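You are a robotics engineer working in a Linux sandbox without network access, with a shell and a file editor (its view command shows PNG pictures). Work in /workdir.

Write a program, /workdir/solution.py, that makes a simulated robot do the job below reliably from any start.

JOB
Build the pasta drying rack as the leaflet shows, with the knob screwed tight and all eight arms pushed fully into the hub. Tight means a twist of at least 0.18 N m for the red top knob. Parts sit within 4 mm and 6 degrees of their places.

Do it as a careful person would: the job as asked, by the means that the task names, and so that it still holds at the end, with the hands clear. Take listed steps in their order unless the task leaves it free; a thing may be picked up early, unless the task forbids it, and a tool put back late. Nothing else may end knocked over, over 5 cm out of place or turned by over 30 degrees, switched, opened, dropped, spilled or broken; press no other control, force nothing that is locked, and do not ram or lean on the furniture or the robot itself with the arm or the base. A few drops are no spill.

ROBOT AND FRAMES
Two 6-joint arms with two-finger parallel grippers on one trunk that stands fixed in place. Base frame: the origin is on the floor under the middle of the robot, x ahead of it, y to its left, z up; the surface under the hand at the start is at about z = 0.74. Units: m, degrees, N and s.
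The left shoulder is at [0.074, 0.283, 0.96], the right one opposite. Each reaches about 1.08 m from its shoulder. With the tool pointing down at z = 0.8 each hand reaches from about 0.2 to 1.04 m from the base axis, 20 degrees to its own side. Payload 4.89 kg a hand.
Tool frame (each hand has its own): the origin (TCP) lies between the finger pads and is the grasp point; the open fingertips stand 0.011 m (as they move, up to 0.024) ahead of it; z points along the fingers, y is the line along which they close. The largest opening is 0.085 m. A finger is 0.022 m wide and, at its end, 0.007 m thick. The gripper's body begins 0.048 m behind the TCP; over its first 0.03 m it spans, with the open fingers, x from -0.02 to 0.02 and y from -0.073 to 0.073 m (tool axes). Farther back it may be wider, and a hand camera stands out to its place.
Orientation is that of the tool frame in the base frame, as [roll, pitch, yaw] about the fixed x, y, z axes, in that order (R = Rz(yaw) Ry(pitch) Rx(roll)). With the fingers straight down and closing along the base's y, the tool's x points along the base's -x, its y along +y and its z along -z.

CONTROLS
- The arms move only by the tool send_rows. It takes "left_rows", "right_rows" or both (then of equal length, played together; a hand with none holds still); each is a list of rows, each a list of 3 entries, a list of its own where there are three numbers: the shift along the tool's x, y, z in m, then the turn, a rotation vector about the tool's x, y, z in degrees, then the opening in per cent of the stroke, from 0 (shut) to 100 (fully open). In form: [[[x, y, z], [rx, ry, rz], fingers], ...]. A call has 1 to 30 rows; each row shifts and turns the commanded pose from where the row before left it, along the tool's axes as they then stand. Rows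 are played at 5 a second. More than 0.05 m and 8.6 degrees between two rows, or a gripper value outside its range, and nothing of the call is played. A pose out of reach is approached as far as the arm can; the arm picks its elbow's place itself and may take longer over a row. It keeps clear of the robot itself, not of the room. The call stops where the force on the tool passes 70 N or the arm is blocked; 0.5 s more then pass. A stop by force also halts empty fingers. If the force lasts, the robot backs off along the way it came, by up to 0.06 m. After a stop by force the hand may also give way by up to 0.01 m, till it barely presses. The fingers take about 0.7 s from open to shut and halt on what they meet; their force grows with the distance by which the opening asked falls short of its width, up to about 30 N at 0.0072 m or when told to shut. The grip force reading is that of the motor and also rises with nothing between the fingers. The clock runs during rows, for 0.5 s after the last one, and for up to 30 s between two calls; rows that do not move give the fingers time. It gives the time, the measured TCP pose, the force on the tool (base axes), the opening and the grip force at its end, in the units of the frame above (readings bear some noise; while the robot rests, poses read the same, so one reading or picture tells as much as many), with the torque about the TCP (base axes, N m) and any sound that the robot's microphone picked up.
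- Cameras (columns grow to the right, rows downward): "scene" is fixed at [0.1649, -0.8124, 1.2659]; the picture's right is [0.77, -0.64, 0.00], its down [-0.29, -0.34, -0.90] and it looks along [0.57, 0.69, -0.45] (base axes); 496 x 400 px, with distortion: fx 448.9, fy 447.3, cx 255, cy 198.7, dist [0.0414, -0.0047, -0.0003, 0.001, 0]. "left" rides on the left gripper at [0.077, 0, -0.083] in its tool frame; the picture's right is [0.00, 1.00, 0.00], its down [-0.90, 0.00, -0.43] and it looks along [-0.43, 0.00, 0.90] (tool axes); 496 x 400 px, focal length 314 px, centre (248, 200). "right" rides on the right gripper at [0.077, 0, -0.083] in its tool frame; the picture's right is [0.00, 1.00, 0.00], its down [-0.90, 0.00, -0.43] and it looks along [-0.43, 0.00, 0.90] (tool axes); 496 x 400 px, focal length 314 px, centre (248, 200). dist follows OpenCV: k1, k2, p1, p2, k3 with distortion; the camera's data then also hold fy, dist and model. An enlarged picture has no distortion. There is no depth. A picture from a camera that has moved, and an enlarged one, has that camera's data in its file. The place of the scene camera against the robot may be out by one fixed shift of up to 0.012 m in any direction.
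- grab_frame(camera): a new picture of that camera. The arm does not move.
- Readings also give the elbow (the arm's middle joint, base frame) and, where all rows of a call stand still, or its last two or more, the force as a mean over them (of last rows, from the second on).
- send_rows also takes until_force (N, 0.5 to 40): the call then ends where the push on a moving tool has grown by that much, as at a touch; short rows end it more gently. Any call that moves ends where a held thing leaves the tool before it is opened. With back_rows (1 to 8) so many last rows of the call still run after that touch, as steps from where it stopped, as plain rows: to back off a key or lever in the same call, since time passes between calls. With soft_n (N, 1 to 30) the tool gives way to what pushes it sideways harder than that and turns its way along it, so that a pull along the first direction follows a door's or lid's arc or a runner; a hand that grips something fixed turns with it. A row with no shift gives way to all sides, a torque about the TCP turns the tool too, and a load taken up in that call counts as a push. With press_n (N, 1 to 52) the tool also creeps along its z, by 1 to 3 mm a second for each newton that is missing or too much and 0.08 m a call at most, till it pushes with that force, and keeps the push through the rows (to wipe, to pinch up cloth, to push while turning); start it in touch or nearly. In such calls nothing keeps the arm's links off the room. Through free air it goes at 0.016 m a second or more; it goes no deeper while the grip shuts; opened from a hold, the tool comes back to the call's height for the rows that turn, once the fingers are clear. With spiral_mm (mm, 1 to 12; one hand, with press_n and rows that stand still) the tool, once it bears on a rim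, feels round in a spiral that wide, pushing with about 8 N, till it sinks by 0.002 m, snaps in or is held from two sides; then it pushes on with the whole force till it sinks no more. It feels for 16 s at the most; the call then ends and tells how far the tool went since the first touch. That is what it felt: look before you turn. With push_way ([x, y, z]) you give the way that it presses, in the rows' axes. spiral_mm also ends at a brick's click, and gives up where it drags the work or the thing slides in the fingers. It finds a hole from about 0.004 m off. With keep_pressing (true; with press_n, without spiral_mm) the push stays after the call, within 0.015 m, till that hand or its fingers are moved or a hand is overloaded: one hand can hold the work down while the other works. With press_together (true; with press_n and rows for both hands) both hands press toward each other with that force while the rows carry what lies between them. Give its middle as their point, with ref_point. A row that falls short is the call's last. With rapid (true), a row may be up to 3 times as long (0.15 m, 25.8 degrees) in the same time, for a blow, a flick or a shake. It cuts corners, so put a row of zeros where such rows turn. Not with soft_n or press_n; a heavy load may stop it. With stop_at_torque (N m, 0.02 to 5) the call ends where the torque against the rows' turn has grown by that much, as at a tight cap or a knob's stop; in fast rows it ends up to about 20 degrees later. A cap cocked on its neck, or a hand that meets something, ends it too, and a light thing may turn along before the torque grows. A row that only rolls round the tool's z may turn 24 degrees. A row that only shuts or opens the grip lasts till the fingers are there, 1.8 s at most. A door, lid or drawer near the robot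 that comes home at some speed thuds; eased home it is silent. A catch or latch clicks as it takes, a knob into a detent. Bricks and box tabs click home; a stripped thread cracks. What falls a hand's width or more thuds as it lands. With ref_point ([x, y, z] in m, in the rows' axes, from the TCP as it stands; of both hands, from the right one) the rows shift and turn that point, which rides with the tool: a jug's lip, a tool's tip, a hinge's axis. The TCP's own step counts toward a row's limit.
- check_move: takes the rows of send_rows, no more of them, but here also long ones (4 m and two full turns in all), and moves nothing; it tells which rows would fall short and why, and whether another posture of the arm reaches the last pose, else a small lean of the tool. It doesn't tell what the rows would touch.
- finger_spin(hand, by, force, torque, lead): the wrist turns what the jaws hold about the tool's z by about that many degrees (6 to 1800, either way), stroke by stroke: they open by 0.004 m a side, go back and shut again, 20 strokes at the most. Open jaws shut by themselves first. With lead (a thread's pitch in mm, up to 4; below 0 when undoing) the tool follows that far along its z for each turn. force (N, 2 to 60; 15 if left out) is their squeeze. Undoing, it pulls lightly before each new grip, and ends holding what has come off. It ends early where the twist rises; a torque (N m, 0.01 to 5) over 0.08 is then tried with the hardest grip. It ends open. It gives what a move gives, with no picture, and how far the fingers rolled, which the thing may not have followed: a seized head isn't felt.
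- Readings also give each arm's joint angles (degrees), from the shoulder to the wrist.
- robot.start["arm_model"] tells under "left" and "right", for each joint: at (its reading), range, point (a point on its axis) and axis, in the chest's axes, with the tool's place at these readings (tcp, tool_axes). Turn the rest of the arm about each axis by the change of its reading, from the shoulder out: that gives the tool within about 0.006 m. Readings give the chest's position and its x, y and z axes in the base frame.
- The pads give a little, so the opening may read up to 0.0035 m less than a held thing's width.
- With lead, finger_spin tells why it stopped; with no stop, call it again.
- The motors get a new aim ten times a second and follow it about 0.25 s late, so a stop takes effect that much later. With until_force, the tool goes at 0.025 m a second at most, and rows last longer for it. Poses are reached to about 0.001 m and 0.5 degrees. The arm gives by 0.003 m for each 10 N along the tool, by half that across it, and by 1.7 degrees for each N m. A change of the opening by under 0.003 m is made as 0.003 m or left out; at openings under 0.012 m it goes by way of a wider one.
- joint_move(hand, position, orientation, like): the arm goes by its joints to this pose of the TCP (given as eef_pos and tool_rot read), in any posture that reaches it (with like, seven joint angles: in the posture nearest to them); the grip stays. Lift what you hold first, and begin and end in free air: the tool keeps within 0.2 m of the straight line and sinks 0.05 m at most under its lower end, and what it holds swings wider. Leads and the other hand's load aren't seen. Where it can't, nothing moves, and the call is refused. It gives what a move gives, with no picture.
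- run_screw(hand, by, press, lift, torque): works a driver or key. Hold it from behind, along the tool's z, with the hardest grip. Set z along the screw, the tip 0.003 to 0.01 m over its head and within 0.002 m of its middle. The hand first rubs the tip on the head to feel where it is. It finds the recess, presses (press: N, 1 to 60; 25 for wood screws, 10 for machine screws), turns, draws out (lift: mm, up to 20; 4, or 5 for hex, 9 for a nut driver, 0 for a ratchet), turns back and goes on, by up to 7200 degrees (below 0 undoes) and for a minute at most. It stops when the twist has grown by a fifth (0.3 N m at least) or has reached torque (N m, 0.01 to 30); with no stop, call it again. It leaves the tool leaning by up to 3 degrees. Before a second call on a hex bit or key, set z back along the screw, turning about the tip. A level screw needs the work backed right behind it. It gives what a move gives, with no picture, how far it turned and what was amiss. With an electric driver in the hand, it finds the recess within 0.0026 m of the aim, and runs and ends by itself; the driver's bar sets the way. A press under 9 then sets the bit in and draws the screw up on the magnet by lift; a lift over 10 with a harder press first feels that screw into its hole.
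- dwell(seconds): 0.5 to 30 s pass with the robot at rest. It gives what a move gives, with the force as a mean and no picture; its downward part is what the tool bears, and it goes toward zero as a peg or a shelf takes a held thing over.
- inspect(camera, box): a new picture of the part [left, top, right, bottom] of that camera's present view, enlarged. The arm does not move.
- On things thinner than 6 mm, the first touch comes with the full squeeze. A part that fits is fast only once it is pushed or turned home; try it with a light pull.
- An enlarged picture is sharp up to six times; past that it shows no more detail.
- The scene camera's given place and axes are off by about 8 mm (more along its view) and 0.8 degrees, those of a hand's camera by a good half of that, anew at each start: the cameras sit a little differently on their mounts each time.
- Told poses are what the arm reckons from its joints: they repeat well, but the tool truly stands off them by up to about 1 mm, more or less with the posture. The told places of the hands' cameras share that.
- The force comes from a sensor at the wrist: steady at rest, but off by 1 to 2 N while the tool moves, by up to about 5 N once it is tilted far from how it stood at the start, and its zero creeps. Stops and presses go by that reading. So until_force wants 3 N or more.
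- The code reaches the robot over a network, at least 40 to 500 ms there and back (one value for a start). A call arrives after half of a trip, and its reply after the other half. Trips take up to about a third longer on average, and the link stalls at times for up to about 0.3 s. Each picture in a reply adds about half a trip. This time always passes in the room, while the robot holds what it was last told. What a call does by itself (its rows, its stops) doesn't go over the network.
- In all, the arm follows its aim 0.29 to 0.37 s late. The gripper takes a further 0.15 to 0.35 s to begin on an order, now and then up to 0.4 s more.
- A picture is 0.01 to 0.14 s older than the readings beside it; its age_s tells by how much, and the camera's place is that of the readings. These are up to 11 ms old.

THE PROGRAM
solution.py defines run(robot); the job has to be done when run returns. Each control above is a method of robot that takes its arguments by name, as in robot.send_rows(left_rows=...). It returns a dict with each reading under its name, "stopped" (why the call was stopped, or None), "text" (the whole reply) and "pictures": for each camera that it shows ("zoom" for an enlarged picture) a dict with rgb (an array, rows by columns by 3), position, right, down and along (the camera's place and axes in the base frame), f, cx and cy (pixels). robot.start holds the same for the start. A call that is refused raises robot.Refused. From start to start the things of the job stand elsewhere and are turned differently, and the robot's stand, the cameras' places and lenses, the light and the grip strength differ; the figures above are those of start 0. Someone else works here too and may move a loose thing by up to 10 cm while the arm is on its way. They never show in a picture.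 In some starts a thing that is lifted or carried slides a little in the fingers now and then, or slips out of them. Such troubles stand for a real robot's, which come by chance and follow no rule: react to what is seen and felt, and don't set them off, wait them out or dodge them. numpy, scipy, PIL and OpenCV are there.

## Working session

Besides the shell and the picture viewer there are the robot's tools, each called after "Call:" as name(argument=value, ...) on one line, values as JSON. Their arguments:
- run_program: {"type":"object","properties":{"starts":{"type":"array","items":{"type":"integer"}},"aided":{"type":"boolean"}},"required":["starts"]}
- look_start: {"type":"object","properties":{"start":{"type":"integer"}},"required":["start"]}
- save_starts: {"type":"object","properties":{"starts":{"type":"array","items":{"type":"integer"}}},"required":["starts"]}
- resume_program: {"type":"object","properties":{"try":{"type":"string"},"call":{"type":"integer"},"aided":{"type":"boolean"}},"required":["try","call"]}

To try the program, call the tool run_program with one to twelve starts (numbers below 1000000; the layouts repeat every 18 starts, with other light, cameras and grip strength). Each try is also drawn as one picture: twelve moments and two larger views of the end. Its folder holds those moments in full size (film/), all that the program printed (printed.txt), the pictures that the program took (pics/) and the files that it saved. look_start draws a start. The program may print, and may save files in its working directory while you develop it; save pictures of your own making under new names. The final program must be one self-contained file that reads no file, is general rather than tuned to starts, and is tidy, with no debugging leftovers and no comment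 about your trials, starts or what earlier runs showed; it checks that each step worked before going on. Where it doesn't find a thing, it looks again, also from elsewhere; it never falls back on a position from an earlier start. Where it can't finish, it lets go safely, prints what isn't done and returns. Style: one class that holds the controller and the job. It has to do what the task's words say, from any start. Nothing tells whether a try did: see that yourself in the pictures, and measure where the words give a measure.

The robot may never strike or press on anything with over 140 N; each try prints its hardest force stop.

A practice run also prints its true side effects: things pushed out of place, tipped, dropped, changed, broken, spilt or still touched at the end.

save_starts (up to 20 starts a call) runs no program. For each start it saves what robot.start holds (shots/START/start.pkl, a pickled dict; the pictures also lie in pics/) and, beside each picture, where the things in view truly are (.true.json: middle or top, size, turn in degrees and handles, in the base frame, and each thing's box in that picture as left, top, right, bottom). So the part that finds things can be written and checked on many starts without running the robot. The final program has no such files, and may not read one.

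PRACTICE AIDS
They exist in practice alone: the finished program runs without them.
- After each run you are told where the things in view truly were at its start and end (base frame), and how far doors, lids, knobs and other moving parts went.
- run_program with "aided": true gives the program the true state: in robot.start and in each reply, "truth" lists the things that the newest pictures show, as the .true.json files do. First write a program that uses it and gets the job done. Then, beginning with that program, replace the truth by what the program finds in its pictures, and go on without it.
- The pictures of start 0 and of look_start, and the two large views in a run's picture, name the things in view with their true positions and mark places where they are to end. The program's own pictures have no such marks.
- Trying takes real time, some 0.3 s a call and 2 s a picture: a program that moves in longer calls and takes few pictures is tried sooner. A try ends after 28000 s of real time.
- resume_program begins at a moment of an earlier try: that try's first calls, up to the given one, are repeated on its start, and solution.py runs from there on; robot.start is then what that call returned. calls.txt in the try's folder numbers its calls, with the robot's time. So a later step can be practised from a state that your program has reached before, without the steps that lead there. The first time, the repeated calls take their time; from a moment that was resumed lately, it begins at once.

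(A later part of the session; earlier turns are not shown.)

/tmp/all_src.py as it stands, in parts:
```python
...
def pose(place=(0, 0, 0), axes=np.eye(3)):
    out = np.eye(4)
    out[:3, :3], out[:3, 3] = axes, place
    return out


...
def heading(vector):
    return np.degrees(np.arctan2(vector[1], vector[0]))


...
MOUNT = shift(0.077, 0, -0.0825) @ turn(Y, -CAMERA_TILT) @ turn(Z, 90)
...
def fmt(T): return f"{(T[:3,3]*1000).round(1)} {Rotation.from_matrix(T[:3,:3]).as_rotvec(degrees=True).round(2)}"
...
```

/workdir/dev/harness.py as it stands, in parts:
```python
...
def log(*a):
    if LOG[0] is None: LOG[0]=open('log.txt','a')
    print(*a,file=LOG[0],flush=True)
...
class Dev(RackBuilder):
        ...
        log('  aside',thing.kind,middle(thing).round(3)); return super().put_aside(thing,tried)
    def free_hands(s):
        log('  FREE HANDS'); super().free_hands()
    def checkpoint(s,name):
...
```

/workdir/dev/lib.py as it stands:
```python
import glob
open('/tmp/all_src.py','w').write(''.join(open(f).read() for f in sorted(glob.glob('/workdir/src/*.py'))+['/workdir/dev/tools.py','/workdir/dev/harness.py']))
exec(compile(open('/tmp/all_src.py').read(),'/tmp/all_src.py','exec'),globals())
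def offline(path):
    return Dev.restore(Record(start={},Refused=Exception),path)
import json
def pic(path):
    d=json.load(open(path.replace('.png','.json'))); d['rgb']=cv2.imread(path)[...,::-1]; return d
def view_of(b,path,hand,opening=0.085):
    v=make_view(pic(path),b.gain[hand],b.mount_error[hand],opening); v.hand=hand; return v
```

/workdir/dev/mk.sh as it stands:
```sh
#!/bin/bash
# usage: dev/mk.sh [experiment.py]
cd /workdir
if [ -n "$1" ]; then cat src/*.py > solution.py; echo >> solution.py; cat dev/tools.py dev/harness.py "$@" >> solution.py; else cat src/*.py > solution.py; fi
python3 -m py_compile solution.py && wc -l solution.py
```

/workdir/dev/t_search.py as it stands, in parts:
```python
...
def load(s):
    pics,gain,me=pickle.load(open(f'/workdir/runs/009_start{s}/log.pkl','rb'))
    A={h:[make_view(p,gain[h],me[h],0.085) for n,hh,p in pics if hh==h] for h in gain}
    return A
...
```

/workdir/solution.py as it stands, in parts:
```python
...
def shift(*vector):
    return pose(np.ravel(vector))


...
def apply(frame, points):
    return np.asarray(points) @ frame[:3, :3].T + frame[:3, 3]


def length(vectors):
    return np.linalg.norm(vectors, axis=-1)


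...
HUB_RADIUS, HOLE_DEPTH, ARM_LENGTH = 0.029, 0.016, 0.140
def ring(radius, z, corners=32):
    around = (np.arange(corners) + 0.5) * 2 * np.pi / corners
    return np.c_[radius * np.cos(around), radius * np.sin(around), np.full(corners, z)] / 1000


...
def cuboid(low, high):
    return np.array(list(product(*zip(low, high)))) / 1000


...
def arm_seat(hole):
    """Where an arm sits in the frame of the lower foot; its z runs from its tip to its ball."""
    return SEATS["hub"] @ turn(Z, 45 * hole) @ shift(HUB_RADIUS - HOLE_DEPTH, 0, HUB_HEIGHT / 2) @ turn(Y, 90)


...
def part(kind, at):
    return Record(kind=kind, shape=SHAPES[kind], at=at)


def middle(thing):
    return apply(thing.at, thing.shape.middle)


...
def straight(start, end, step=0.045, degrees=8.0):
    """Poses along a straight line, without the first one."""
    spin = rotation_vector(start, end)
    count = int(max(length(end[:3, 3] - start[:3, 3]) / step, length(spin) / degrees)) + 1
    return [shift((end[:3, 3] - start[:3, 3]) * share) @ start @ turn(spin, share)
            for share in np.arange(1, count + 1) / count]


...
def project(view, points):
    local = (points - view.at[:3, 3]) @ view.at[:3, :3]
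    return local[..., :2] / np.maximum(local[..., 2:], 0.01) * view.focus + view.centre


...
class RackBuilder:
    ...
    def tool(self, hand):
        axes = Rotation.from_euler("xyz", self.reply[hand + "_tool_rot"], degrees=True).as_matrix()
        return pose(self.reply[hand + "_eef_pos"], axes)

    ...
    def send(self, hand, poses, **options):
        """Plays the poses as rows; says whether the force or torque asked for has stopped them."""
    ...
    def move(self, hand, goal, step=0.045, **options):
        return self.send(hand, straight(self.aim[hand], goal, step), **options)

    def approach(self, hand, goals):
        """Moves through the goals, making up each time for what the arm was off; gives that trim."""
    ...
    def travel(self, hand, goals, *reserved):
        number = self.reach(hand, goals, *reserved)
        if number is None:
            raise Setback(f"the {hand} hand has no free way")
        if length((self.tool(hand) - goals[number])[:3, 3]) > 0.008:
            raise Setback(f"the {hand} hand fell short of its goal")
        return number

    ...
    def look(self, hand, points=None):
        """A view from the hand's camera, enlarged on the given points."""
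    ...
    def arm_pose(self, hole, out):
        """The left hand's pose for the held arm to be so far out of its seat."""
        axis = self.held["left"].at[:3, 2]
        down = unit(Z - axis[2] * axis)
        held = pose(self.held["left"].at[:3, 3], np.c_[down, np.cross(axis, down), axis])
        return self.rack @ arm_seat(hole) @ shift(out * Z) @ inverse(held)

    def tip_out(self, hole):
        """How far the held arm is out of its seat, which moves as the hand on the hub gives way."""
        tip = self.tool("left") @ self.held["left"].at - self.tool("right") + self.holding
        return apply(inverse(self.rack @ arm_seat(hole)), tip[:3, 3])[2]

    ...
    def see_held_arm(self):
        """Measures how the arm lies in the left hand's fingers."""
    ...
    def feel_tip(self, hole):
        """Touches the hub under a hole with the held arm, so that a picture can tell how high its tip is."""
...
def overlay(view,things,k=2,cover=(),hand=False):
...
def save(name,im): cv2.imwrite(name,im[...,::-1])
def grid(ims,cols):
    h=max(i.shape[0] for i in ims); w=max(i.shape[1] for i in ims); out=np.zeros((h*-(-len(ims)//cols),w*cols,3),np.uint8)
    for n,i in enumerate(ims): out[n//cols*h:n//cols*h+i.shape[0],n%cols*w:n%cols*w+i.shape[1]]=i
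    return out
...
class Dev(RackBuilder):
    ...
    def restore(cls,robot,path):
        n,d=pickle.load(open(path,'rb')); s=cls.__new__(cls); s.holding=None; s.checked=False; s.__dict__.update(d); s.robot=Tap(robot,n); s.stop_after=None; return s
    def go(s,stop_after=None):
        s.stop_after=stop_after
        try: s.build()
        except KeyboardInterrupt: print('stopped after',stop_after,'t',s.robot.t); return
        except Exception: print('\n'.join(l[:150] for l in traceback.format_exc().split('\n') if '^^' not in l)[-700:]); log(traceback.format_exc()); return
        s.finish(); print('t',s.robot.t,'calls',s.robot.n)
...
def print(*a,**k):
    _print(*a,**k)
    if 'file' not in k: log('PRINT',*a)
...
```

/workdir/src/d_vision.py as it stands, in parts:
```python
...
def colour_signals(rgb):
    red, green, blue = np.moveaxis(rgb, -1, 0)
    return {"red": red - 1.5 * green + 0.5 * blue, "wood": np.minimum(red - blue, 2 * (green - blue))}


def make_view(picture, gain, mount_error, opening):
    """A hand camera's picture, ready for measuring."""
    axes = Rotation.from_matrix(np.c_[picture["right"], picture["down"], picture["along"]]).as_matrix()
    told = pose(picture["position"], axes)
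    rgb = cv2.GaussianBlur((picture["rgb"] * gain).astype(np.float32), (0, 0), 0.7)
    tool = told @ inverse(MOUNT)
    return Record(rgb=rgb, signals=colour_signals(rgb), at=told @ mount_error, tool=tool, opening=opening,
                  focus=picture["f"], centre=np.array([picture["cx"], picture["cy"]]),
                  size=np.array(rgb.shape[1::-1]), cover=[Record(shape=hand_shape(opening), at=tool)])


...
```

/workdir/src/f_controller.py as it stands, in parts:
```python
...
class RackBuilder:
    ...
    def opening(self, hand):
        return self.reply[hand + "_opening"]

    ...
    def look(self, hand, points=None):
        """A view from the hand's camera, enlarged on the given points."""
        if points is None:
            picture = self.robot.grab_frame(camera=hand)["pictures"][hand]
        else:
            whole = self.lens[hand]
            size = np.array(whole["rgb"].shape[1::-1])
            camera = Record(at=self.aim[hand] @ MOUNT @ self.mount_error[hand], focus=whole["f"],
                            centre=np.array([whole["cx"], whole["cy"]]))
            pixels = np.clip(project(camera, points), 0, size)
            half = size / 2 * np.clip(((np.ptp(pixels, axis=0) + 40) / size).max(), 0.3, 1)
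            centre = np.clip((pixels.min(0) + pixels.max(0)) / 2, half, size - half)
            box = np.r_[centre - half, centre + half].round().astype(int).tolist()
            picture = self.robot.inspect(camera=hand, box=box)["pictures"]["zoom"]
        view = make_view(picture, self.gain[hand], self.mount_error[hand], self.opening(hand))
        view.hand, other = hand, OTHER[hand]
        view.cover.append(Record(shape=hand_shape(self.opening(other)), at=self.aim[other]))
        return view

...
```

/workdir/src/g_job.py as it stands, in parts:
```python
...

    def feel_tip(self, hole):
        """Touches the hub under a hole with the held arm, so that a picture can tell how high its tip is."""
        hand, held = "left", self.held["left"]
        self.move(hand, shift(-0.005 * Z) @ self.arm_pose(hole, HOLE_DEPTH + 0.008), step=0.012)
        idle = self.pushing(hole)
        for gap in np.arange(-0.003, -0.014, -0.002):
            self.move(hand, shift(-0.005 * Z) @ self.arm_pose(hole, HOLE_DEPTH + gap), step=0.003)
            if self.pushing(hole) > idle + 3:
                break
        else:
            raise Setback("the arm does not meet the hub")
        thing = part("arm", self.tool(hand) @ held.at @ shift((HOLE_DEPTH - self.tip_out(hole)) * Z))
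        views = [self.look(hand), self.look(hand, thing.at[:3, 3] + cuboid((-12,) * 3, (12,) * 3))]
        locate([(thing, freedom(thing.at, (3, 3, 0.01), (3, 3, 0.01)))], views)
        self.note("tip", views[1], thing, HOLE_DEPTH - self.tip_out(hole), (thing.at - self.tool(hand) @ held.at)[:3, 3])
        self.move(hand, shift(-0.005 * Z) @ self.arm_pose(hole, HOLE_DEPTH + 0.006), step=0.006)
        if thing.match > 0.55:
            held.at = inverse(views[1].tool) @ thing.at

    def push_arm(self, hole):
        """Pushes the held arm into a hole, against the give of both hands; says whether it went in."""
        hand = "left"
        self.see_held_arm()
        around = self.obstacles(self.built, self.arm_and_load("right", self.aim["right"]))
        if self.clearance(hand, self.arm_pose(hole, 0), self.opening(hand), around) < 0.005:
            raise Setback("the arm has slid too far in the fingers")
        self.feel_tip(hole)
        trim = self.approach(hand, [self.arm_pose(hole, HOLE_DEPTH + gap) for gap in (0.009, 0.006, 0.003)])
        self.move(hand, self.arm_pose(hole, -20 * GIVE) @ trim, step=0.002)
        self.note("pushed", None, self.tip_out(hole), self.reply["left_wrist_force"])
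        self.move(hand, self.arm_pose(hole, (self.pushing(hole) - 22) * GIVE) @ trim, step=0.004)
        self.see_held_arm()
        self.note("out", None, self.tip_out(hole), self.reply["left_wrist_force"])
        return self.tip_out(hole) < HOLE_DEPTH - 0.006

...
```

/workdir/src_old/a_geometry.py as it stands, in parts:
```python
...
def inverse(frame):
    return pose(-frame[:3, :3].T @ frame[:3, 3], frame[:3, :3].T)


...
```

```bash
cd /workdir && grep -E "^  \[|PRINT|FREE" runs/026_start40/log.txt | grep -vE "confirm|on_rack|trim|stock" | cut -c1-130 | head -90
```

```text
  [261] measure right hub:1.00/267.0 err[ 0.7 -0.  -0.3]
  [267] measure left hub:0.96/212.0 err[-0.4  0.5 -0. ]
  [276] held left arm:0.77/184.0 err[-0.9  0.4 -2.6]
  [280] tip left arm:0.93/430.0 err[-0.8  0.5 -0.9] -2.2 [-0.3 -2.2  3.6]
  [285] pushed  7.6 [-3.3 29.1  2.1]
  [287] held left arm:0.86/209.0 err[-0.5  0.8 -0.1]
  [287] out  17.1 [-0.5  5.4 -2.1]
  [289] held left arm:0.77/210.0 err[-0.6  0.1 -0.4]
  [293] tip left arm:0.87/436.0 err[-0.2  1.   0.8] -1.2 [-0.5 -1.2 -2. ]
  [298] pushed  8.2 [-2.6 28.9  1.2]
  [300] held left arm:0.84/231.0 err[-0.5  0.6  0.7]
  [300] out  17.0 [-0.4  5.  -2. ]
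  [302] held left arm:0.83/230.0 err[-0.6  0.4  0.5]
  [306] tip left arm:0.88/443.0 err[-0.7  1.1  1.3] -1.1 [-0.6 -1.1 -3. ]
  [311] pushed  2.0 [-0.9 20.9  4.8]
  [313] held left arm:0.78/205.0 err[-0.6  0.7  0.9]
  [313] out  1.6 [1.2 3.6 2.3]
  [317] measure left hub:0.98/90.0 err[-0.3  0.9  0.2]
  [317] arm left arm:0.44/191.0 err[0.6 1.7 2.1]
PRINT Setback: the arm is not to be seen in the hub.
  FREE HANDS
  [329] rack left rack:0.78/613.0
  [333] rack left rack:0.91/1110.0
  [333] judge  arm:0.95/300.0 err[-0.3  0.8 -0.2] 1.0
  [352] measure right hub:1.00/266.0 err[ 0.1 -0.1 -0.2]
  [363] measure left hub:0.91/216.0 err[-0.3  0.6  0.1]
  [372] held left arm:0.77/183.0 err[-0.3 -0.7 -1.9]
  [376] tip left arm:0.91/415.0 err[-0.6  0.6  0.7] -0.3 [-0.3 -0.3 -1.7]
  [381] pushed  5.2 [-2.1 25.3  1.8]
  [383] held left arm:0.79/203.0 err[-1.   0.6 -1.2]
  [383] out  17.0 [ 0.4  5.1 -1. ]
  [385] held left arm:0.79/203.0 err[-0.7  0.2 -0.3]
  [389] tip left arm:0.89/428.0 err[-0.   0.6  0.5] -1.3 [-0.3 -1.3 -1.1]
  [394] pushed  9.4 [-2.6 31.   2.4]
  [396] held left arm:0.84/221.0 err[-0.1  0.3  0.4]
  [396] out  16.5 [ 0.3  4.5 -1.8]
  [398] held left arm:0.82/221.0 err[-1.1  0.1 -0.4]
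  [402] tip left arm:0.76/445.0 err[-1.3  2.2  1.9] -0.6 [-0.6 -0.6 -1.9]
  [407] pushed  10.1 [-2.6 31.6  1.2]
  [409] held left arm:0.82/242.0 err[-1.   0.6  0.6]
  [409] out  15.7 [ 0.4  5.1 -2.2]
PRINT Setback: the arm does not go into the hub.
  FREE HANDS
  [428] rack left rack:0.81/666.0
  [432] rack left rack:0.86/1323.0
  [435] measure right hub:1.00/263.0 err[-0.5  0.1 -0.3]
  [441] measure left hub:0.90/214.0 err[-0.9  0.1  0. ]
  [450] held left arm:0.76/168.0 err[-0.2 -2.2 -2.1]
  [454] tip left arm:0.75/408.0 err[-0.6  0.8  0.5] 0.8 [-0.3  0.8 -1.1]
  [459] pushed  4.0 [-1.9 22.9  0. ]
  [461] held left arm:0.83/192.0 err[-0.4  0.3  0.1]
  [461] out  16.8 [ 1.   4.8 -1.7]
  [463] held left arm:0.80/192.0 err[-0.8  0.3 -0.3]
  [467] tip left arm:0.68/403.0 err[-0.4  1.4  1.7] -0.9 [-0.6 -0.9 -1.8]
  [472] pushed  7.9 [-2.9 29.4  1. ]
  [474] held left arm:0.83/214.0 err[-0.3  0.5  1.4]
  [474] out  14.7 [-0.7  1.9 -0.8]
  [476] held left arm:0.81/215.0 err[-0.9  0.3  1.6]
  [480] tip left arm:0.75/422.0 err[-1.1  1.4  1.5] -0.8 [-0.9 -0.8 -4.4]
  [485] pushed  8.3 [-2.8 28.3  0.8]
  [487] held left arm:0.83/233.0 err[-0.9  0.9  1. ]
  [487] out  15.7 [-0.3  4.6 -1.8]
PRINT Setback: the arm does not go into the hub.
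  FREE HANDS
  [506] rack left rack:0.81/710.0
  [510] rack left rack:0.79/1366.0
  [513] measure right hub:1.00/263.0 err[ 0.3  0.8 -0.2]
  [519] measure left hub:0.96/195.0 err[-0.5  0.8  0.1]
  [528] held left arm:0.79/191.0 err[-1.2  0.2 -2.3]
  [532] tip left arm:0.93/421.0 err[-1.3  0.1 -0.2] -1.5 [-0.7 -1.5  1.4]
  [537] pushed  2.7 [-4.1 22.1  1.2]
  [539] held left arm:0.84/224.0 err[-0.6  0.9 -0.5]
  [539] out  17.1 [-1.   3.2 -0.7]
  [541] held left arm:0.85/225.0 err[-0.4  0.1  0.4]
  [545] tip left arm:0.88/443.0 err[-1.   1.3  1.1] -1.3 [-0.6 -1.4 -1.9]
  [550] pushed  6.2 [-2.1 28.   4.1]
  [552] held left arm:0.81/234.0 err[-0.7  0.4 -0.4]
  [552] out  16.5 [0.  5.4 0.5]
  [554] held left arm:0.86/235.0 err[-1.   0.7 -0.2]
  [558] tip left arm:0.80/480.0 err[-0.7  2.4  1.8] -0.8 [-0.5 -0.8 -0.3]
  [563] pushed  9.4 [-3.1 29.3  4. ]
  [565] held left arm:0.80/222.0 err[-1.2  0.7  0.5]
  [565] out  16.1 [-0.1  4.2  0.4]
PRINT Setback: the arm does not go into the hub.
  FREE HANDS
  [584] rack left rack:0.89/709.0
  [588] rack left rack:0.89/1346.0
  [591] measure right hub:1.00/265.0 err[ 0.2 -0.3 -0.4]
  [597] measure left hub:0.94/215.0 err[-0.1  1.1  0.1]
  [606] held left arm:0.78/168.0 err[-0.2 -0.3 -3.1]
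```

```bash
cd /workdir && python3 - <<'E'
import cv2,glob,numpy as np
d='runs/026_start40/'
ims=[]
for n,m in ((280,287),(293,300),(306,313),(376,383),(389,396),(454,461),(532,539)):
    a=cv2.imread(glob.glob(d+f'v{n}_*tip.jpg')[0])[200:700,340:660]; a=cv2.resize(a,(220,344))
    b=cv2.imread(glob.glob(d+f'v{m}_*held.jpg')[0])[560:760,440:568]; b=cv2.resize(b,(220,344),interpolation=cv2.INTER_CUBIC)
    im=np.clip(np.vstack([a,b])*1.4,0,255).astype(np.uint8); cv2.putText(im,str(n),(2,14),0,.5,(255,255,255)); ims.append(im)
cv2.imwrite('m.png',np.hstack(ims))
E
grep -E "pushed|out " runs/026_start40/log.txt | cut -c1-80 | tail -24 | paste - -; sed -n 1,14p runs/025_start40/printed.txt
```

```text
  [550] pushed  6.2 [-2.1 28.   4.1]	  [552] out  16.5 [0.  5.4 0.5]
  [563] pushed  9.4 [-3.1 29.3  4. ]	  [565] out  16.1 [-0.1  4.2  0.4]
  [615] pushed  8.6 [-2.2 30.   1.2]	  [617] out  16.4 [-0.4  5.1 -1.4]
  [628] pushed  2.6 [-2.8 22.2  3.4]	  [630] out  1.3 [ 0.2  2.9 -0.2]
  [659] pushed  3.5 [-2.1 22.7  1.7]	  [661] out  16.8 [-0.3  3.8 -1.2]
  [672] pushed  4.8 [-2.6 24.9  2.4]	  [674] out  16.9 [0.9 4.8 0.2]
  [685] pushed  10.2 [-4.4 32.4  4.4]	  [687] out  14.9 [0.5 5.6 1.1]
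  [735] pushed  8.4 [-1.7 30.3  0.9]	  [737] out  15.0 [ 0.5  5.9 -1.9]
  [748] pushed  10.0 [-3.9 33.   0.7]	  [750] out  14.0 [ 0.5  3.  -1.7]
  [761] pushed  2.1 [-2.1 21.6  4. ]	  [763] out  0.9 [0.3 4.  0.5]
  [815] pushed  7.0 [-1.1 29.1  1.9]	  [817] out  14.1 [-0.3  1.7  0.4]
  [828] pushed  7.7 [-3.3 28.9  0.7]	  [830] out  14.6 [-0.8  2.4 -0.8]
held0 [-70.5  -0.2  36.2] [140.13  -0.01 112.96]
held1 [-67.2  -0.2  32.2] [139.84  -0.04 113.28]
 18 lo 17.9 g 0.4 F [-0.9  2.2  0.2] tip [1.  1.3] Mtip [ 0.01 -0.06  0.01] R [ 0.1 -0.4  0. ]
 16 lo 17.8 g 1.0 F [-1.1  5.6 -0. ] tip [0.8 1. ] Mtip [-0.   -0.01  0.02] R [ 0.4 -1.   0.1]
 14 lo 17.9 g 2.2 F [-0.8  8.8  0.1] tip [1.4 0.9] Mtip [ 0.04 -0.04  0.06] R [ 0.2 -2.2  0. ]
 12 lo 17.6 g 2.7 F [-1.1 10.7  0.3] tip [1.3 0.6] Mtip [ 0.   -0.02  0.05] R [ 0.3 -2.7  0. ]
 10 lo 17.2 g 3.9 F [-1.  13.7  0.6] tip [1.6 0.5] Mtip [0.04 0.02 0.04] R [ 0.4 -3.9  0.1]
 8 lo 17.3 g 4.5 F [-1.  15.9  0.5] tip [2.2 0.4] Mtip [0.01 0.03 0.03] R [ 0.6 -4.5  0.1]
 6 lo 16.9 g 5.5 F [-0.9 18.  -0.1] tip [2.4 0.1] Mtip [ 0.04 -0.02  0.03] R [ 0.6 -5.5  0.2]
 18 lo 17.1 g 0.2 F [-0.2  0.6  0.3] tip [-0.8  1.6] Mtip [ 0.01  0.02 -0.01] R [ 0.  -0.2  0.4]
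 16 lo 17.1 g 1.1 F [-0.4  4.4  0.5] tip [-0.4  1.3] Mtip [ 0.06 -0.02  0.03] R [ 0.1 -1.1  0.3]
 14 lo 16.9 g 1.8 F [-1.  8.  1.] tip [-0.6  1.2] Mtip [ 0.04 -0.01  0.04] R [ 0.4 -1.8  0.2]
 12 lo 17.0 g 2.4 F [-0.6 10.4  1.3] tip [-0.4  0.9] Mtip [ 0.08 -0.01  0.05] R [ 0.4 -2.4  0. ]
 10 lo 17.0 g 3.3 F [-1.  13.6  1.4] tip [0.5 0.8] Mtip [ 0.03 -0.04  0.05] R [ 0.4 -3.3  0.2]
```

View /workdir/m.png

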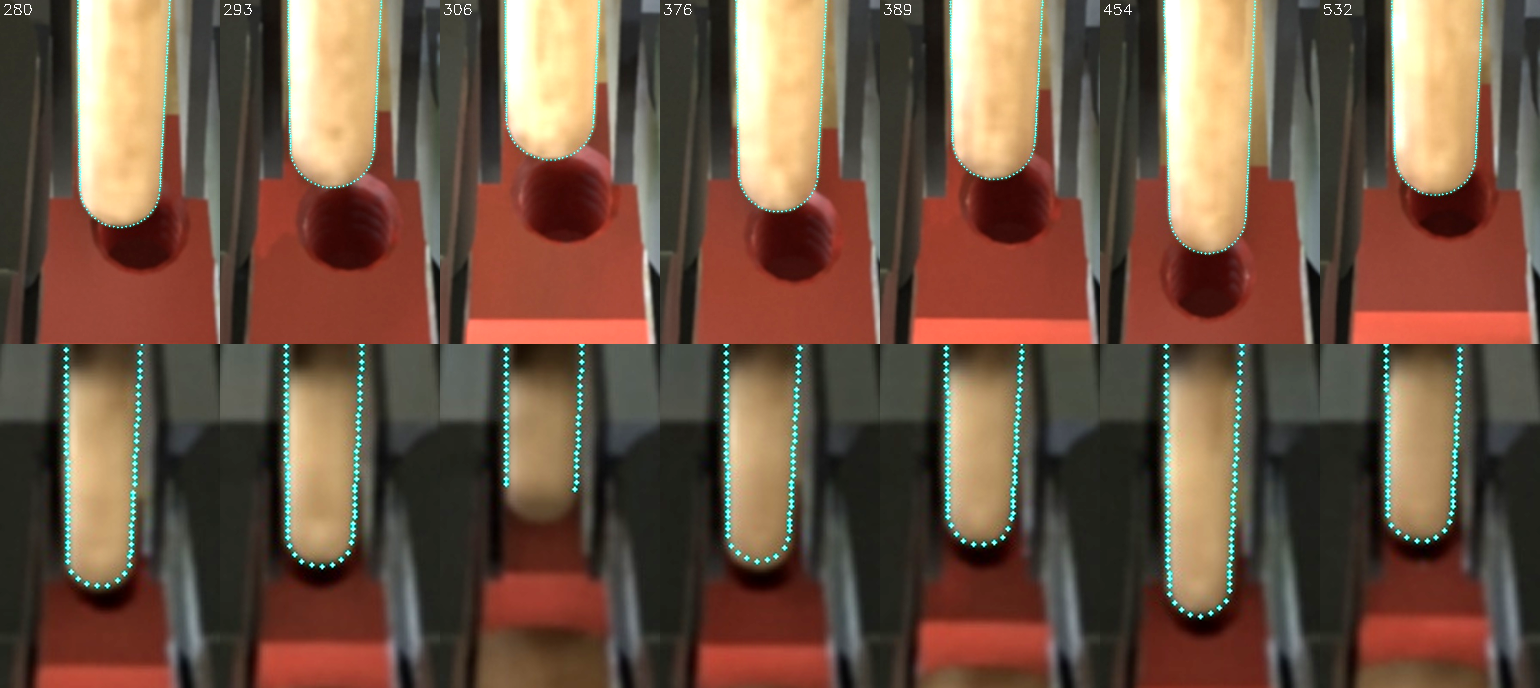

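```bash
cd /workdir && ls -l --time-style=full-iso runs/026_start40/v261* runs/026_start40/log.txt runs/026_start40/solution.py runs/025_start40/v261* runs/025_start40/log.txt| cut -c30-; cat > dev/x11.py <<'E'
class X11(Dev):
    def ft(s,h):
        r=s.reply; return np.r_[r.get(h+'_mean force',r[h+'_wrist_force']),r[h+'_torque']]
    def push_arm(s,hole):
        h='left'; s.see_held_arm(); s.feel_tip(hole); ims=[]
        seat=s.rack@arm_seat(hole); out=seat[:3,2]
        def shot(tag):
            zoom=apply(seat,HOLE_DEPTH*Z)+cuboid((-12,)*3,(12,)*3)
            v=s.look(h,zoom); est=part('arm',s.tool(h)@s.held[h].at)
            im=overlay(v,[est],1); given=(s.tool('right')-s.holding)[:3,3]
            for u in project(v,given+apply(seat,ring(5.9,16,24))): cv2.circle(im,(int(u[0]),int(u[1])),1,(255,255,0),-1)
            c=project(v,apply(seat,HOLE_DEPTH*Z)).astype(int)
            im=np.clip(cv2.getRectSubPix(im,(130,130),(float(c[0]),float(c[1])))*1.4,0,255).astype(np.uint8); im=cv2.resize(im,None,fx=1.5,fy=1.5); cv2.putText(im,tag,(2,14),0,.5,(0,0,255)); ims.append(im)
            q=min([q for q in s.robot.truth if q['name']=='drying arm'],key=lambda q:length(middle(est)-q['centre']))
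            return f"true {q['centre']} {q['foot_top_z']} est {(middle(est)*1000).round(1)}"
        for dx,dz in ((0,0),(0,1),(0,2),(-1,0),(1,0),(-1.5,2),(0,-1),(0,3)):
            off=shift(dx/1000,0,dz/1000)
            trim=s.approach(h,[off@s.arm_pose(hole,HOLE_DEPTH+g) for g in (0.007,0.004,0.0015)])
            print(dx,dz,shot(f'{dx},{dz}')); row=''
            for d in (0.014,0.012,0.010,0.007):
                goal=off@s.arm_pose(hole,d)@trim
                s.send(h,straight(s.aim[h],goal,0.0011)+[goal]*2)
                tip=(s.tool(h)@s.held[h].at)[:3,3]-apply(seat,np.zeros(3))
                row+=f' | {s.tip_out(hole)*1000:.1f} F{s.ft(h)[:3].round(1)} t{(tip[::2]*1000).round(1)}'
                if d==0.012: shot('12')
                if s.tip_out(hole)<0.0125: break
            print('   ',row); shot('end')
            s.move(h,off@s.arm_pose(hole,HOLE_DEPTH+0.010)@trim,step=0.004)
            save('x11.png',grid(ims,6))
        raise KeyboardInterrupt
    def insert_arm(s,hole):
        s.travel('left',[s.arm_pose(hole,HOLE_DEPTH+0.035)]); s.push_arm(hole)
def run(robot):
    b=X11.restore(robot,'/workdir/runs/024_start40/ck_258.pkl'); b.go('arm 3')
E
dev/mk.sh dev/x11.py
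```

```text
10 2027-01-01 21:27:23.051339599 +0000 runs/025_start40/log.txt
02 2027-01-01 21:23:40.179738688 +0000 runs/025_start40/v261_3measure.jpg
48 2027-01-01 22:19:03.355207151 +0000 runs/026_start40/log.txt
44 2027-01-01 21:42:20.206497166 +0000 runs/026_start40/solution.py
50 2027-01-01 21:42:29.118083391 +0000 runs/026_start40/v261_3measure.jpg
2005 solution.py
```

Call:
resume_program(try="024_start40", call=258, aided=true)

```text
start 40: the program ran to its end; ended at 766 s after 111 calls; force stops 0; side effects: pr hub is still touched; pr arm is still touched; picture: runs/027_start40/film.png
truly, at the start (base frame, m): lower rack foot middle [0.804, -0.04, 0.754], turned -156.0 degrees; upper rack foot middle [0.716, -0.256, 0.754], turned 98.0 degrees; turned rack post middle [0.932, -0.026, 0.757], turned 2.0 degrees; red rack hub middle [0.68, -0.42, 0.754], turned -122.0 degrees; wooden collar middle [0.97, -0.365, 0.746], turned -86.0 degrees; drying arm middle [0.716, 0.403, 0.746], turned 138.0 degrees; drying arm middle [0.57, 0.115, 0.746], turned 80.0 degrees; drying arm middle [0.828, 0.1, 0.746], turned -179.0 degrees; drying arm middle [0.78, 0.216, 0.746], turned -80.0 degrees; drying arm middle [0.574, 0.024, 0.746], turned -178.0 degrees; drying arm middle [0.692, 0.119, 0.751], turned -98.0 degrees; drying arm middle [0.559, -0.148, 0.746], turned 47.0 degrees; drying arm middle [0.608, -0.052, 0.746], turned 4.0 degrees; red top knob middle [0.659, -0.558, 0.755], turned -21.0 degrees
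truly, at the end (base frame, m): lower rack foot middle [0.718, -0.181, 0.754], turned 180.0 degrees; upper rack foot middle [0.718, -0.181, 0.754], turned -180.0 degrees; turned rack post middle [0.719, -0.181, 0.882], turned 0.0 degrees; red rack hub middle [0.719, -0.182, 0.982], turned 0.0 degrees; wooden collar middle [0.719, -0.181, 1.002], turned -11.0 degrees; drying arm middle [0.845, 0.22, 0.746], turned 98.0 degrees; drying arm middle [0.57, 0.115, 0.746], turned 80.0 degrees; drying arm middle [0.828, 0.1, 0.746], turned -179.0 degrees; drying arm middle [0.78, 0.216, 0.746], turned -80.0 degrees; drying arm middle [0.574, 0.024, 0.746], turned -178.0 degrees; drying arm middle [0.664, 0.077, 0.746], turned -179.0 degrees; drying arm middle [0.575, 0.31, 0.746], turned -93.0 degrees; drying arm middle [0.719, -0.074, 0.983], turned 90.0 degrees; red top knob middle [0.719, -0.182, 1.023], turned 51.0 degrees; leaflet middle [1.043, -0.039, 0.873], turned -89.0 degrees
0 0 true [0.719, -0.082, 0.979] [0.97, 0.988] est [718.9 -80.  981.8]
     | 17.3 F[-0.1  5.9  0.2] t[ 0.5 -0.5] | 17.7 F[-1.4  9.5  0. ] t[ 0.9 -0.4] | 17.3 F[-0.9 12.8  0.3] t[ 1.1 -0.4] | 17.4 F[-1.2 16.8  1.1] t[ 1.3 -0.2]
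0 1 true [0.719, -0.082, 0.981] [0.972, 0.989] est [718.9 -79.8 983.2]
     | 14.8 F[-0.1  2.9  1.8] t[-0.   2.3] | 13.9 F[0.9 4.5 2. ] t[0.3 2.1] | 13.4 F[0.9 7.4 1.7] t[0.6 2.1] | 11.9 F[0.1 9.5 2.3] t[0.6 1.9]
0 2 true [0.719, -0.082, 0.982] [0.973, 0.99] est [718.5 -80.4 984. ]
     | 15.1 F[ 0.2  2.8 -0.3] t[0.5 2.3] | 14.0 F[ 0.5  5.2 -0.1] t[0.5 2. ] | 13.1 F[-0.6  7.1  0.7] t[1.  2.3] | 11.6 F[-0.8  8.7  1.2] t[1.2 2.1]
-1 0 true [0.718, -0.082, 0.98] [0.972, 0.988] est [717.4 -79.7 982.5]
     | 17.1 F[-0.6  6.4  1.4] t[-0.5  0.1] | 17.3 F[-1.4  9.7  1.8] t[-0.2  0.3] | 16.9 F[-1.2 13.   1.9] t[-0.1 -0.1] | 16.8 F[-1.3 17.   2.6] t[0.3 0.1]
1 0 true [0.72, -0.082, 0.979] [0.971, 0.988] est [719.6 -80.3 981.7]
     | 17.1 F[-0.6  5.6 -0.2] t[1.2 0.3] | 17.3 F[-1.5  9.5  0.6] t[1.9 0.2] | 17.5 F[-1.3 12.3  1.2] t[2.  0.1] | 17.4 F[-1.3 16.2  1.4] t[2.3 0.3]
-1.5 2 true [0.718, -0.082, 0.981] [0.973, 0.99] est [717.6 -79.9 983.9]
     | 15.2 F[ 1.6  3.1 -0.1] t[-0.7  2.6] | 14.6 F[ 1.2  5.3 -0.6] t[-0.3  2.4] | 12.9 F[ 1.4  6.6 -0.2] t[0.  2.3] | 11.5 F[2.  8.2 0.1] t[0.2 2.3]
0 -1 true [0.72, -0.082, 0.978] [0.97, 0.987] est [719.  -80.1 981.1]
     | 17.6 F[-0.8  6.2  0.8] t[ 0.6 -0.8] | 17.4 F[-0.9  9.1  1. ] t[ 1.  -0.9] | 17.6 F[-1.4 13.2  2.1] t[ 1.3 -1. ] | 17.4 F[-1.7 16.4  2.8] t[ 1.6 -0.8]
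0 3 true [0.719, -0.082, 0.982] [0.974, 0.991] est [719.1 -80.2 984.8]
     | 14.7 F[ 0.   1.7 -1.2] t[0.1 2.5] | 14.6 F[ 0.4  4.2 -0.2] t[0.5 2.4] | 13.4 F[ 0.2  4.8 -0.1] t[0.3 2.3] | 12.0 F[-0.4  8.2  0.6] t[0.8 2.2]
stopped after arm 3 t 766.4
```

View /workdir/runs/027_start40/x11.png

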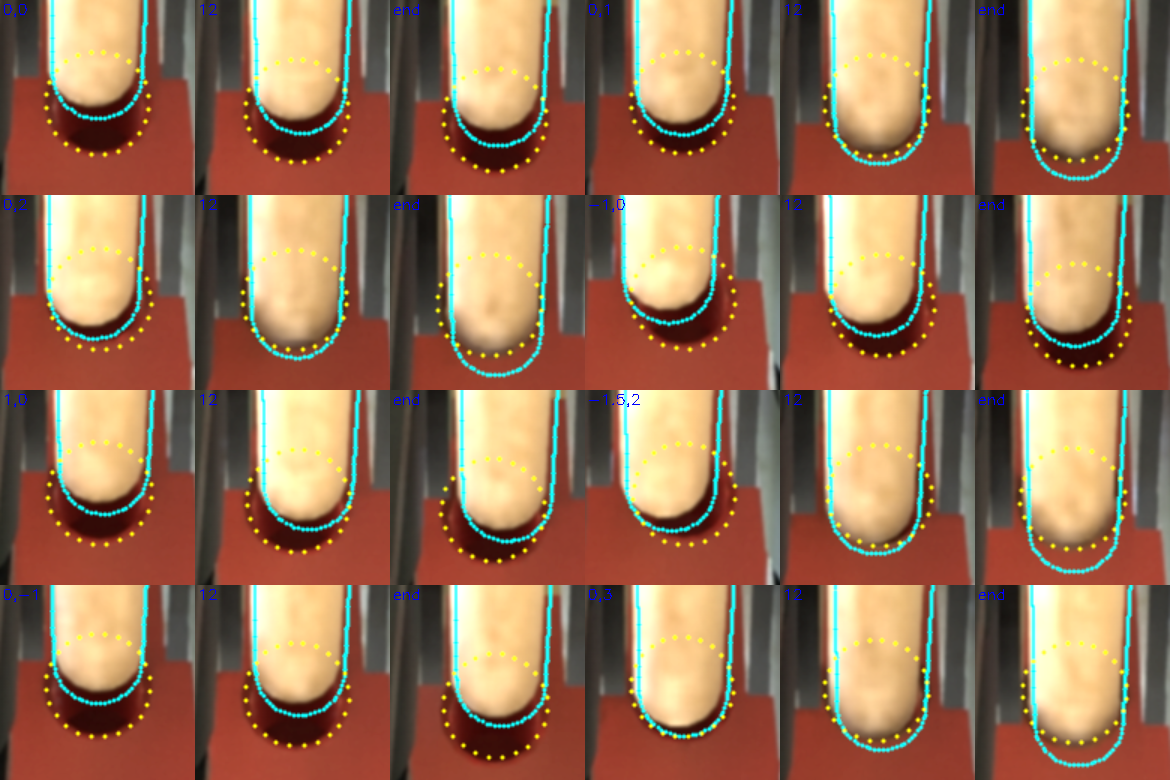

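```bash
cd /workdir && grep -E "held|tip|measure" runs/027_start40/log.txt | cut -c1-150;  ls -l --time-style=full-iso runs/027_start40/v261* runs/027_start40/log.txt | cut -c30-; top -b -n1 | head -12
```

```text
  [261] measure right hub:1.00/267.0 err[ 0.7 -0.  -0.3]
  [267] measure left hub:0.95/214.0 err[-0.5  1.  -0.1]
  [276] held left arm:0.77/173.0 err[-1.3  0.3 -2.3]
  [280] tip left arm:0.91/430.0 err[-0.6 -0.2  0.3] -1.8 [-0.3 -1.9  2.6]
79 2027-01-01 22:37:10.967160687 +0000 runs/027_start40/log.txt
50 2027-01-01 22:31:41.547174760 +0000 runs/027_start40/v261_3measure.jpg
top - 22:38:20 up 10:15,  0 users,  load average: 0.00, 0.00, 0.00
Tasks: 81 total, 1 running, 80 sleep, 0 d-sleep, 0 stopped, 0 zombie
%Cpu(s):  0.0 us,  2.4 sy,  0.0 ni, 97.6 id,  0.0 wa,  0.0 hi,  0.0 si,  0.0 st 
MiB Mem :   3984.7 total,   3635.8 free,    367.0 used,    208.1 buff/cache     
MiB Swap:      0.0 total,      0.0 free,      0.0 used.   3617.7 avail Mem 

  PID USER      PR  NI    VIRT    RES    SHR S  %CPU  %MEM     TIME+ COMMAND
    1 root      10 -10   67804  15872  10192 S   0.0   0.4   1:35.06 process_a+
    2 root      20   0       0      0      0 S   0.0   0.0   0:00.01 kthreadd
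    3 root      20   0       0      0      0 S   0.0   0.0   0:00.00 pool_work+
    4 root       0 -20       0      0      0 I   0.0   0.0   0:00.00 kworker/R+
    5 root       0 -20       0      0      0 I   0.0   0.0   0:00.00 kworker/R+
```

```bash
cd /workdir && python3 - <<'E'
import sys; sys.path.insert(0,'dev')
from lib import *
import pickle
def T(r,h): return pose(r[h+'_eef_pos'],Rotation.from_euler('xyz',r[h+'_tool_rot'],degrees=True).as_matrix())
for s in range(0,12):
    r=pickle.load(open(f'shots/{s}/start.pkl','rb')); out=[]
    for h in ('left','right'):
        p=r['pictures'][h]; told=pose(p['position'],Rotation.from_matrix(np.c_[p['right'],p['down'],p['along']]).as_matrix())
        out.append(fmt(inverse(T(r,h))@told@inverse(MOUNT))+f" f={p['f']:.1f}")
    print(s,*out)
r=pickle.load(open('shots/3/start.pkl','rb')); print({k:v for k,v in r['pictures']['left'].items() if k!='rgb'}, r['left_tool_rot'])
E
grep -n "MOUNT\|\.tool\b[^(]" src/*.py | grep -v "grip\.tool\|each\.tool" | cut -c1-150
```

```text
0 [ 0.3  0.5 -0. ] [ 0.07 -0.04  0.03] f=313.5 [-0.1  0.6  0.7] [0.02 0.01 0.04] f=313.5
1 [ 0.6 -0.2 -0.2] [ 0.06 -0.03 -0.07] f=313.5 [0.5 0.8 0.8] [-0.01 -0.02 -0.04] f=313.5
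2 [ 0.5 -0.2 -0.3] [ 0.07 -0.03 -0.06] f=313.5 [0.6 0.6 0.8] [ 0.03 -0.02 -0.1 ] f=313.5
3 [-0.9 -0.3 -0.3] [ 0.1  -0.01 -0.08] f=313.5 [-0.1 -0.8  0.3] [ 0.09 -0.06 -0.07] f=313.5
4 [ 0.3 -0.3 -0.3] [-0.07 -0.07 -0.03] f=313.5 [ 0.2 -0.1  0.5] [-0.09 -0.06 -0.07] f=313.5
5 [-0.7  0.4 -0.2] [ 0.04 -0.01 -0.07] f=313.5 [-0.8 -0.4  0.5] [-0.05 -0.   -0.02] f=313.5
6 [ 0.1 -0.3 -0.2] [ 0.05 -0.1   0.  ] f=313.5 [0.4 0.2 0.5] [ 0.   -0.11  0.01] f=313.5
7 [ 0.2 -0.1 -0.4] [-0.01 -0.12  0.01] f=313.5 [0.  0.8 0.4] [ 0.01 -0.06  0.05] f=313.5
8 [-0.9  0.4  0.6] [ 0.02 -0.03 -0.02] f=313.5 [-1.   0.2  0.6] [ 0.04 -0.06  0.03] f=313.5
9 [-0.2 -0.9  0.1] [ 0.02 -0.01 -0.03] f=313.5 [ 0.4 -0.9  0.8] [-0.02  0.03 -0.03] f=313.5
10 [ 0.2 -0.3 -0.4] [-0.07 -0.06  0.02] f=313.5 [ 0.7 -0.4  1.2] [-0.08 -0.03  0.03] f=313.5
11 [ 0.3 -0.5 -0.5] [ 0.09 -0.14 -0.02] f=313.5 [ 0.4 -0.1  0.9] [ 0.12 -0.03  0.  ] f=313.5
{'position': array([0.4697, 0.2777, 1.1681]), 'right': array([-0.0031,  1.    , -0.0018]), 'down': array([0.9021, 0.0035, 0.4315]), 'along': array([ 0.4315, -0.0002, -0.9021]), 'f': 313.5, 'cx': 248.0, 'cy': 200.0, 'age_s': 0.015} [180.0, 0.1, -179.9]
src/c_robot.py:5:MOUNT = shift(0.077, 0, -0.0825) @ turn(Y, -CAMERA_TILT) @ turn(Z, 90)
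src/c_robot.py:144:    camera = tool_down((0, 0, 0), yaw, tilt) @ MOUNT
src/d_vision.py:24:    tool = told @ inverse(MOUNT)
src/e_search.py:51:        cv2.fillConvexPoly(rgb, cv2.convexHull(project(view, apply(view.tool, each.corners)).astype(np.int32)), 0)
src/f_controller.py:191:            camera = Record(at=self.aim[hand] @ MOUNT @ self.mount_error[hand], focus=whole["f"],
src/g_job.py:129:            thing, slack = self.in_hand(hand, views[-1].tool)
src/g_job.py:132:            held.at = inverse(views[-1].tool) @ thing.at
src/g_job.py:176:        seats.sort(key=lambda seat: angle((over(seat) @ MOUNT)[:3, 2] * (1, 1, 0), turn(Z, 75)[:3, 0]))
src/g_job.py:325:        thing, slack = self.in_hand("left", view.tool, sinking=0.15)
src/g_job.py:330:        self.held["left"].at = inverse(view.tool) @ thing.at
src/g_job.py:349:            held.at = inverse(views[1].tool) @ thing.at
```

```bash
cd /workdir && ls runs/027_start40/pics | head -8; cat runs/027_start40/pics/$(ls runs/027_start40/pics | grep json | sed -n 6p); echo; cat > dev/t_mount.py <<'E'
import sys,re; sys.path.insert(0,'/workdir/dev')
from lib import *
for d in sys.argv[1:]:
    L={}
    for l in open(d+'/log.txt'):
        m=re.match(r'    \[(\d+)\] t=\S+ ([LR])\d+ \[(.*?)\]',l)
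        if m: L[int(m[1])]=(m[2],np.array(m[3].split(),float))
    looks=[]
    ns=sorted(set(range(min(L),max(L)+3))-set(L))
    fs=sorted(glob.glob(d+'/pics/*.json'),key=lambda f:int(f.split('/')[-1].split('_')[0])); fs=[f for f in fs if 'true' not in f and not f.split('/')[-1].startswith('000')]
    rows={'L':[],'R':[]}
    for f in fs:
        p=json.load(open(f)); told=pose(p['position'],Rotation.from_matrix(np.c_[p['right'],p['down'],p['along']]).as_matrix()); t=told@inverse(MOUNT)
        c=[(length(t[:3,3]*1000-L[n-1][1]),n) for n in ns if n-1 in L]
        e,n=min(c)
        if e<8: rows[L[n-1][0]].append(np.r_[t[:3,3]*1000-L[n-1][1],L[n-1][1],heading(t[:3,0])])
    for h in rows:
        R=np.array(rows[h])
        if len(R): print(d[-11:],h,len(R),'mean',R[:,:3].mean(0).round(1),'sd',R[:,:3].std(0).round(1),'max',abs(R[:,:3]).max(0).round(1))
    if len(sys.argv)==2: print(np.array(rows['L']).round(1)[:12])
E
python3 dev/t_mount.py runs/027_start40; python3 dev/t_mount.py runs/024_start4*
```

```text
301_zoom.json
301_zoom.png
304_zoom.json
304_zoom.png
310_zoom.json
310_zoom.png
312_zoom.json
312_zoom.png
{"position": [0.7186, 0.0491, 1.0633], "right": [0.9999, -0.0127, -0.0049], "down": [-0.0071, -0.794, 0.6078], "along": [-0.0116, -0.6078, -0.7941], "f": 313.5, "cx": 248.0, "cy": 200.0, "age_s": 0.028}
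027_start40 L 30 mean [-0.5 -1.  -1.3] sd [1.  1.1 1.4] max [2.8 2.5 2.9]
027_start40 R 1 mean [ 0.3  0.4 -0.4] sd [0. 0. 0.] max [0.3 0.4 0.4]
[[  -0.9   -1.5   -2.9  719.   -80.  1076.    89.8]
 [  -2.4   -0.2   -2.6  777.    31.   874.    23.5]
 [  -2.8   -0.5   -2.9  758.    25.   766.    24.1]
 [  -0.9   -1.3   -2.4  718.   -42.  1001.    89.3]
 [  -0.3   -2.3   -2.3  718.   -80.   995.    89.6]
 [  -0.3   -2.2   -2.3  718.   -80.   995.    89.6]
 [   0.6    0.3    1.7  718.   -80.   995.    89.6]
 [  -0.6   -1.4   -2.4  720.   -81.   999.    89.6]
 [  -1.2   -1.9   -2.1  721.   -83.   999.    89.6]
 [  -0.4   -1.4    0.2  719.   -78.   998.    89.7]
 [  -0.5   -0.4   -0.9  719.   -84.  1000.    89.6]
 [   0.    -2.1   -2.7  719.   -86.  1002.    89.7]]
024_start40 L 77 mean [-0.2 -1.2 -2. ] sd [1.3 1.2 1. ] max [2.9 3.5 3.8]
024_start40 R 47 mean [ 0.   0.6 -0.4] sd [0.3 0.3 0.4] max [0.9 1.4 1.3]
024_start41 L 62 mean [-0.  -0.6  0.2] sd [0.4 0.5 0.4] max [1.6 1.5 1.1]
024_start41 R 55 mean [-0.3 -0.3 -0.6] sd [0.5 0.4 0.5] max [1.3 1.2 1.5]
024_start42 L 102 mean [-0.5 -0.4  0.2] sd [0.4 0.4 0.4] max [1.5 1.4 1.3]
024_start42 R 43 mean [-0.7 -0.1 -0.7] sd [0.4 0.4 0.3] max [1.3 1.2 1.3]
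024_start43 L 138 mean [ 0.2 -0.5  0.2] sd [0.4 0.4 0.3] max [0.9 1.9 1. ]
024_start43 R 61 mean [-0.3 -0.6 -0.6] sd [0.5 0.5 0.4] max [1.3 1.4 1.4]
024_start44 L 92 mean [ 0.3 -0.3  0.3] sd [0.4 0.4 0.3] max [1.  1.  1.1]
024_start44 R 33 mean [ 0.2 -0.5 -0.5] sd [0.4 0.4 0.4] max [1.  1.3 1.1]
024_start45 L 70 mean [-0.   0.6  0.2] sd [0.4 0.4 0.4] max [0.9 1.4 1.1]
024_start45 R 58 mean [ 0.2  0.5 -0.5] sd [0.5 0.5 0.5] max [1.3 1.6 1.3]
```

```bash
cd /workdir && python3 - <<'E'
def sub(path,old,new):
    s=open(path).read()
    assert s.count(old)==1,(path,old[:60],s.count(old))
    open(path,'w').write(s.replace(old,new))
p='src/d_vision.py'
sub(p,'def make_view(picture, gain, mount_error, opening):','def make_view(picture, gain, mount_error, tool, opening):')
sub(p,'''    tool = told @ inverse(MOUNT)
    return Record(rgb=rgb, signals=colour_signals(rgb), at=told @ mount_error, tool=tool, opening=opening,
''','''    return Record(rgb=rgb, signals=colour_signals(rgb), at=told @ mount_error, tool=tool,
''')
p='src/f_controller.py'
sub(p,'''            picture = self.robot.grab_frame(camera=hand)["pictures"][hand]
''','''            self.reply = self.robot.grab_frame(camera=hand)
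''')
sub(p,'''            picture = self.robot.inspect(camera=hand, box=box)["pictures"]["zoom"]
        view = make_view(picture, self.gain[hand], self.mount_error[hand], self.opening(hand))
''','''            self.reply = self.robot.inspect(camera=hand, box=box)
        picture = self.reply["pictures"][hand if points is None else "zoom"]
        view = make_view(picture, self.gain[hand], self.mount_error[hand], self.tool(hand), self.opening(hand))
''')
p='src/g_job.py'
s=open(p).read()
a=s.index('    def feel_tip('); b=s.index('    def push_arm(')
open('dev/feel_tip.txt','w').write(s[a:b])
s=s[:a]+s[b:]
s=s.replace('''        self.feel_tip(hole)
        trim = self.approach(hand, [self.arm_pose(hole, HOLE_DEPTH + gap) for gap in (0.009, 0.006, 0.003)])''','''        trim = self.approach(hand, [self.arm_pose(hole, HOLE_DEPTH + gap) for gap in (0.012, 0.007, 0.003)])''')
open(p,'w').write(s)
sub('dev/lib.py',"v=make_view(pic(path),b.gain[hand],b.mount_error[hand],opening)","v=old_view(pic(path),b.gain[hand],b.mount_error[hand],opening)")
open('dev/lib.py','a').write('''def old_view(p,gain,me,opening):
    told=pose(p['position'],Rotation.from_matrix(np.c_[p['right'],p['down'],p['along']]).as_matrix())
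    return make_view(p,gain,me,told@inverse(MOUNT),opening)
''')
sub('dev/t_search.py','make_view(p,','old_view(p,')
s=open('dev/harness.py').read()
s=s.replace("    def free_hands(s):\n        log('  FREE HANDS'); super().free_hands()","    cap=10**9\n    def free_hands(s):\n        log('  FREE HANDS')\n        if s.robot.n>s.cap: raise KeyboardInterrupt\n        super().free_hands()")
open('dev/harness.py','w').write(s)
E
cat > dev/x12.py <<'E'
class X12(Dev):
    ims=[]
    def push_arm(s,hole):
        s.hole=hole; return super().push_arm(hole)
    def approach(s,h,goals):
        trim=super().approach(h,goals); seat=s.rack@arm_seat(s.hole); before=s.tool(h)
        v=s.look(h,apply(seat,HOLE_DEPTH*Z)+cuboid((-12,)*3,(12,)*3)); est=part('arm',s.tool(h)@s.held[h].at)
        log('  settle',fmt(inverse(before)@s.tool(h)))
        im=overlay(v,[est],1); given=(s.tool('right')-s.holding)[:3,3]
        for u in project(v,given+apply(seat,ring(5.9,16,24))): cv2.circle(im,(int(u[0]),int(u[1])),1,(255,255,0),-1)
        c=project(v,apply(seat,HOLE_DEPTH*Z)).astype(int)
        im=np.clip(cv2.getRectSubPix(im,(130,130),(float(c[0]),float(c[1])))*1.4,0,255).astype(np.uint8); s.ims.append(cv2.resize(im,None,fx=2,fy=2)); save('x12.png',grid(s.ims,4))
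        return trim
def run(robot):
    b=X12.restore(robot,'/workdir/runs/024_start40/ck_258.pkl'); b.cap=330; b.go('arm 4')
E
dev/mk.sh dev/x12.py
```

```text
1969 solution.py
```

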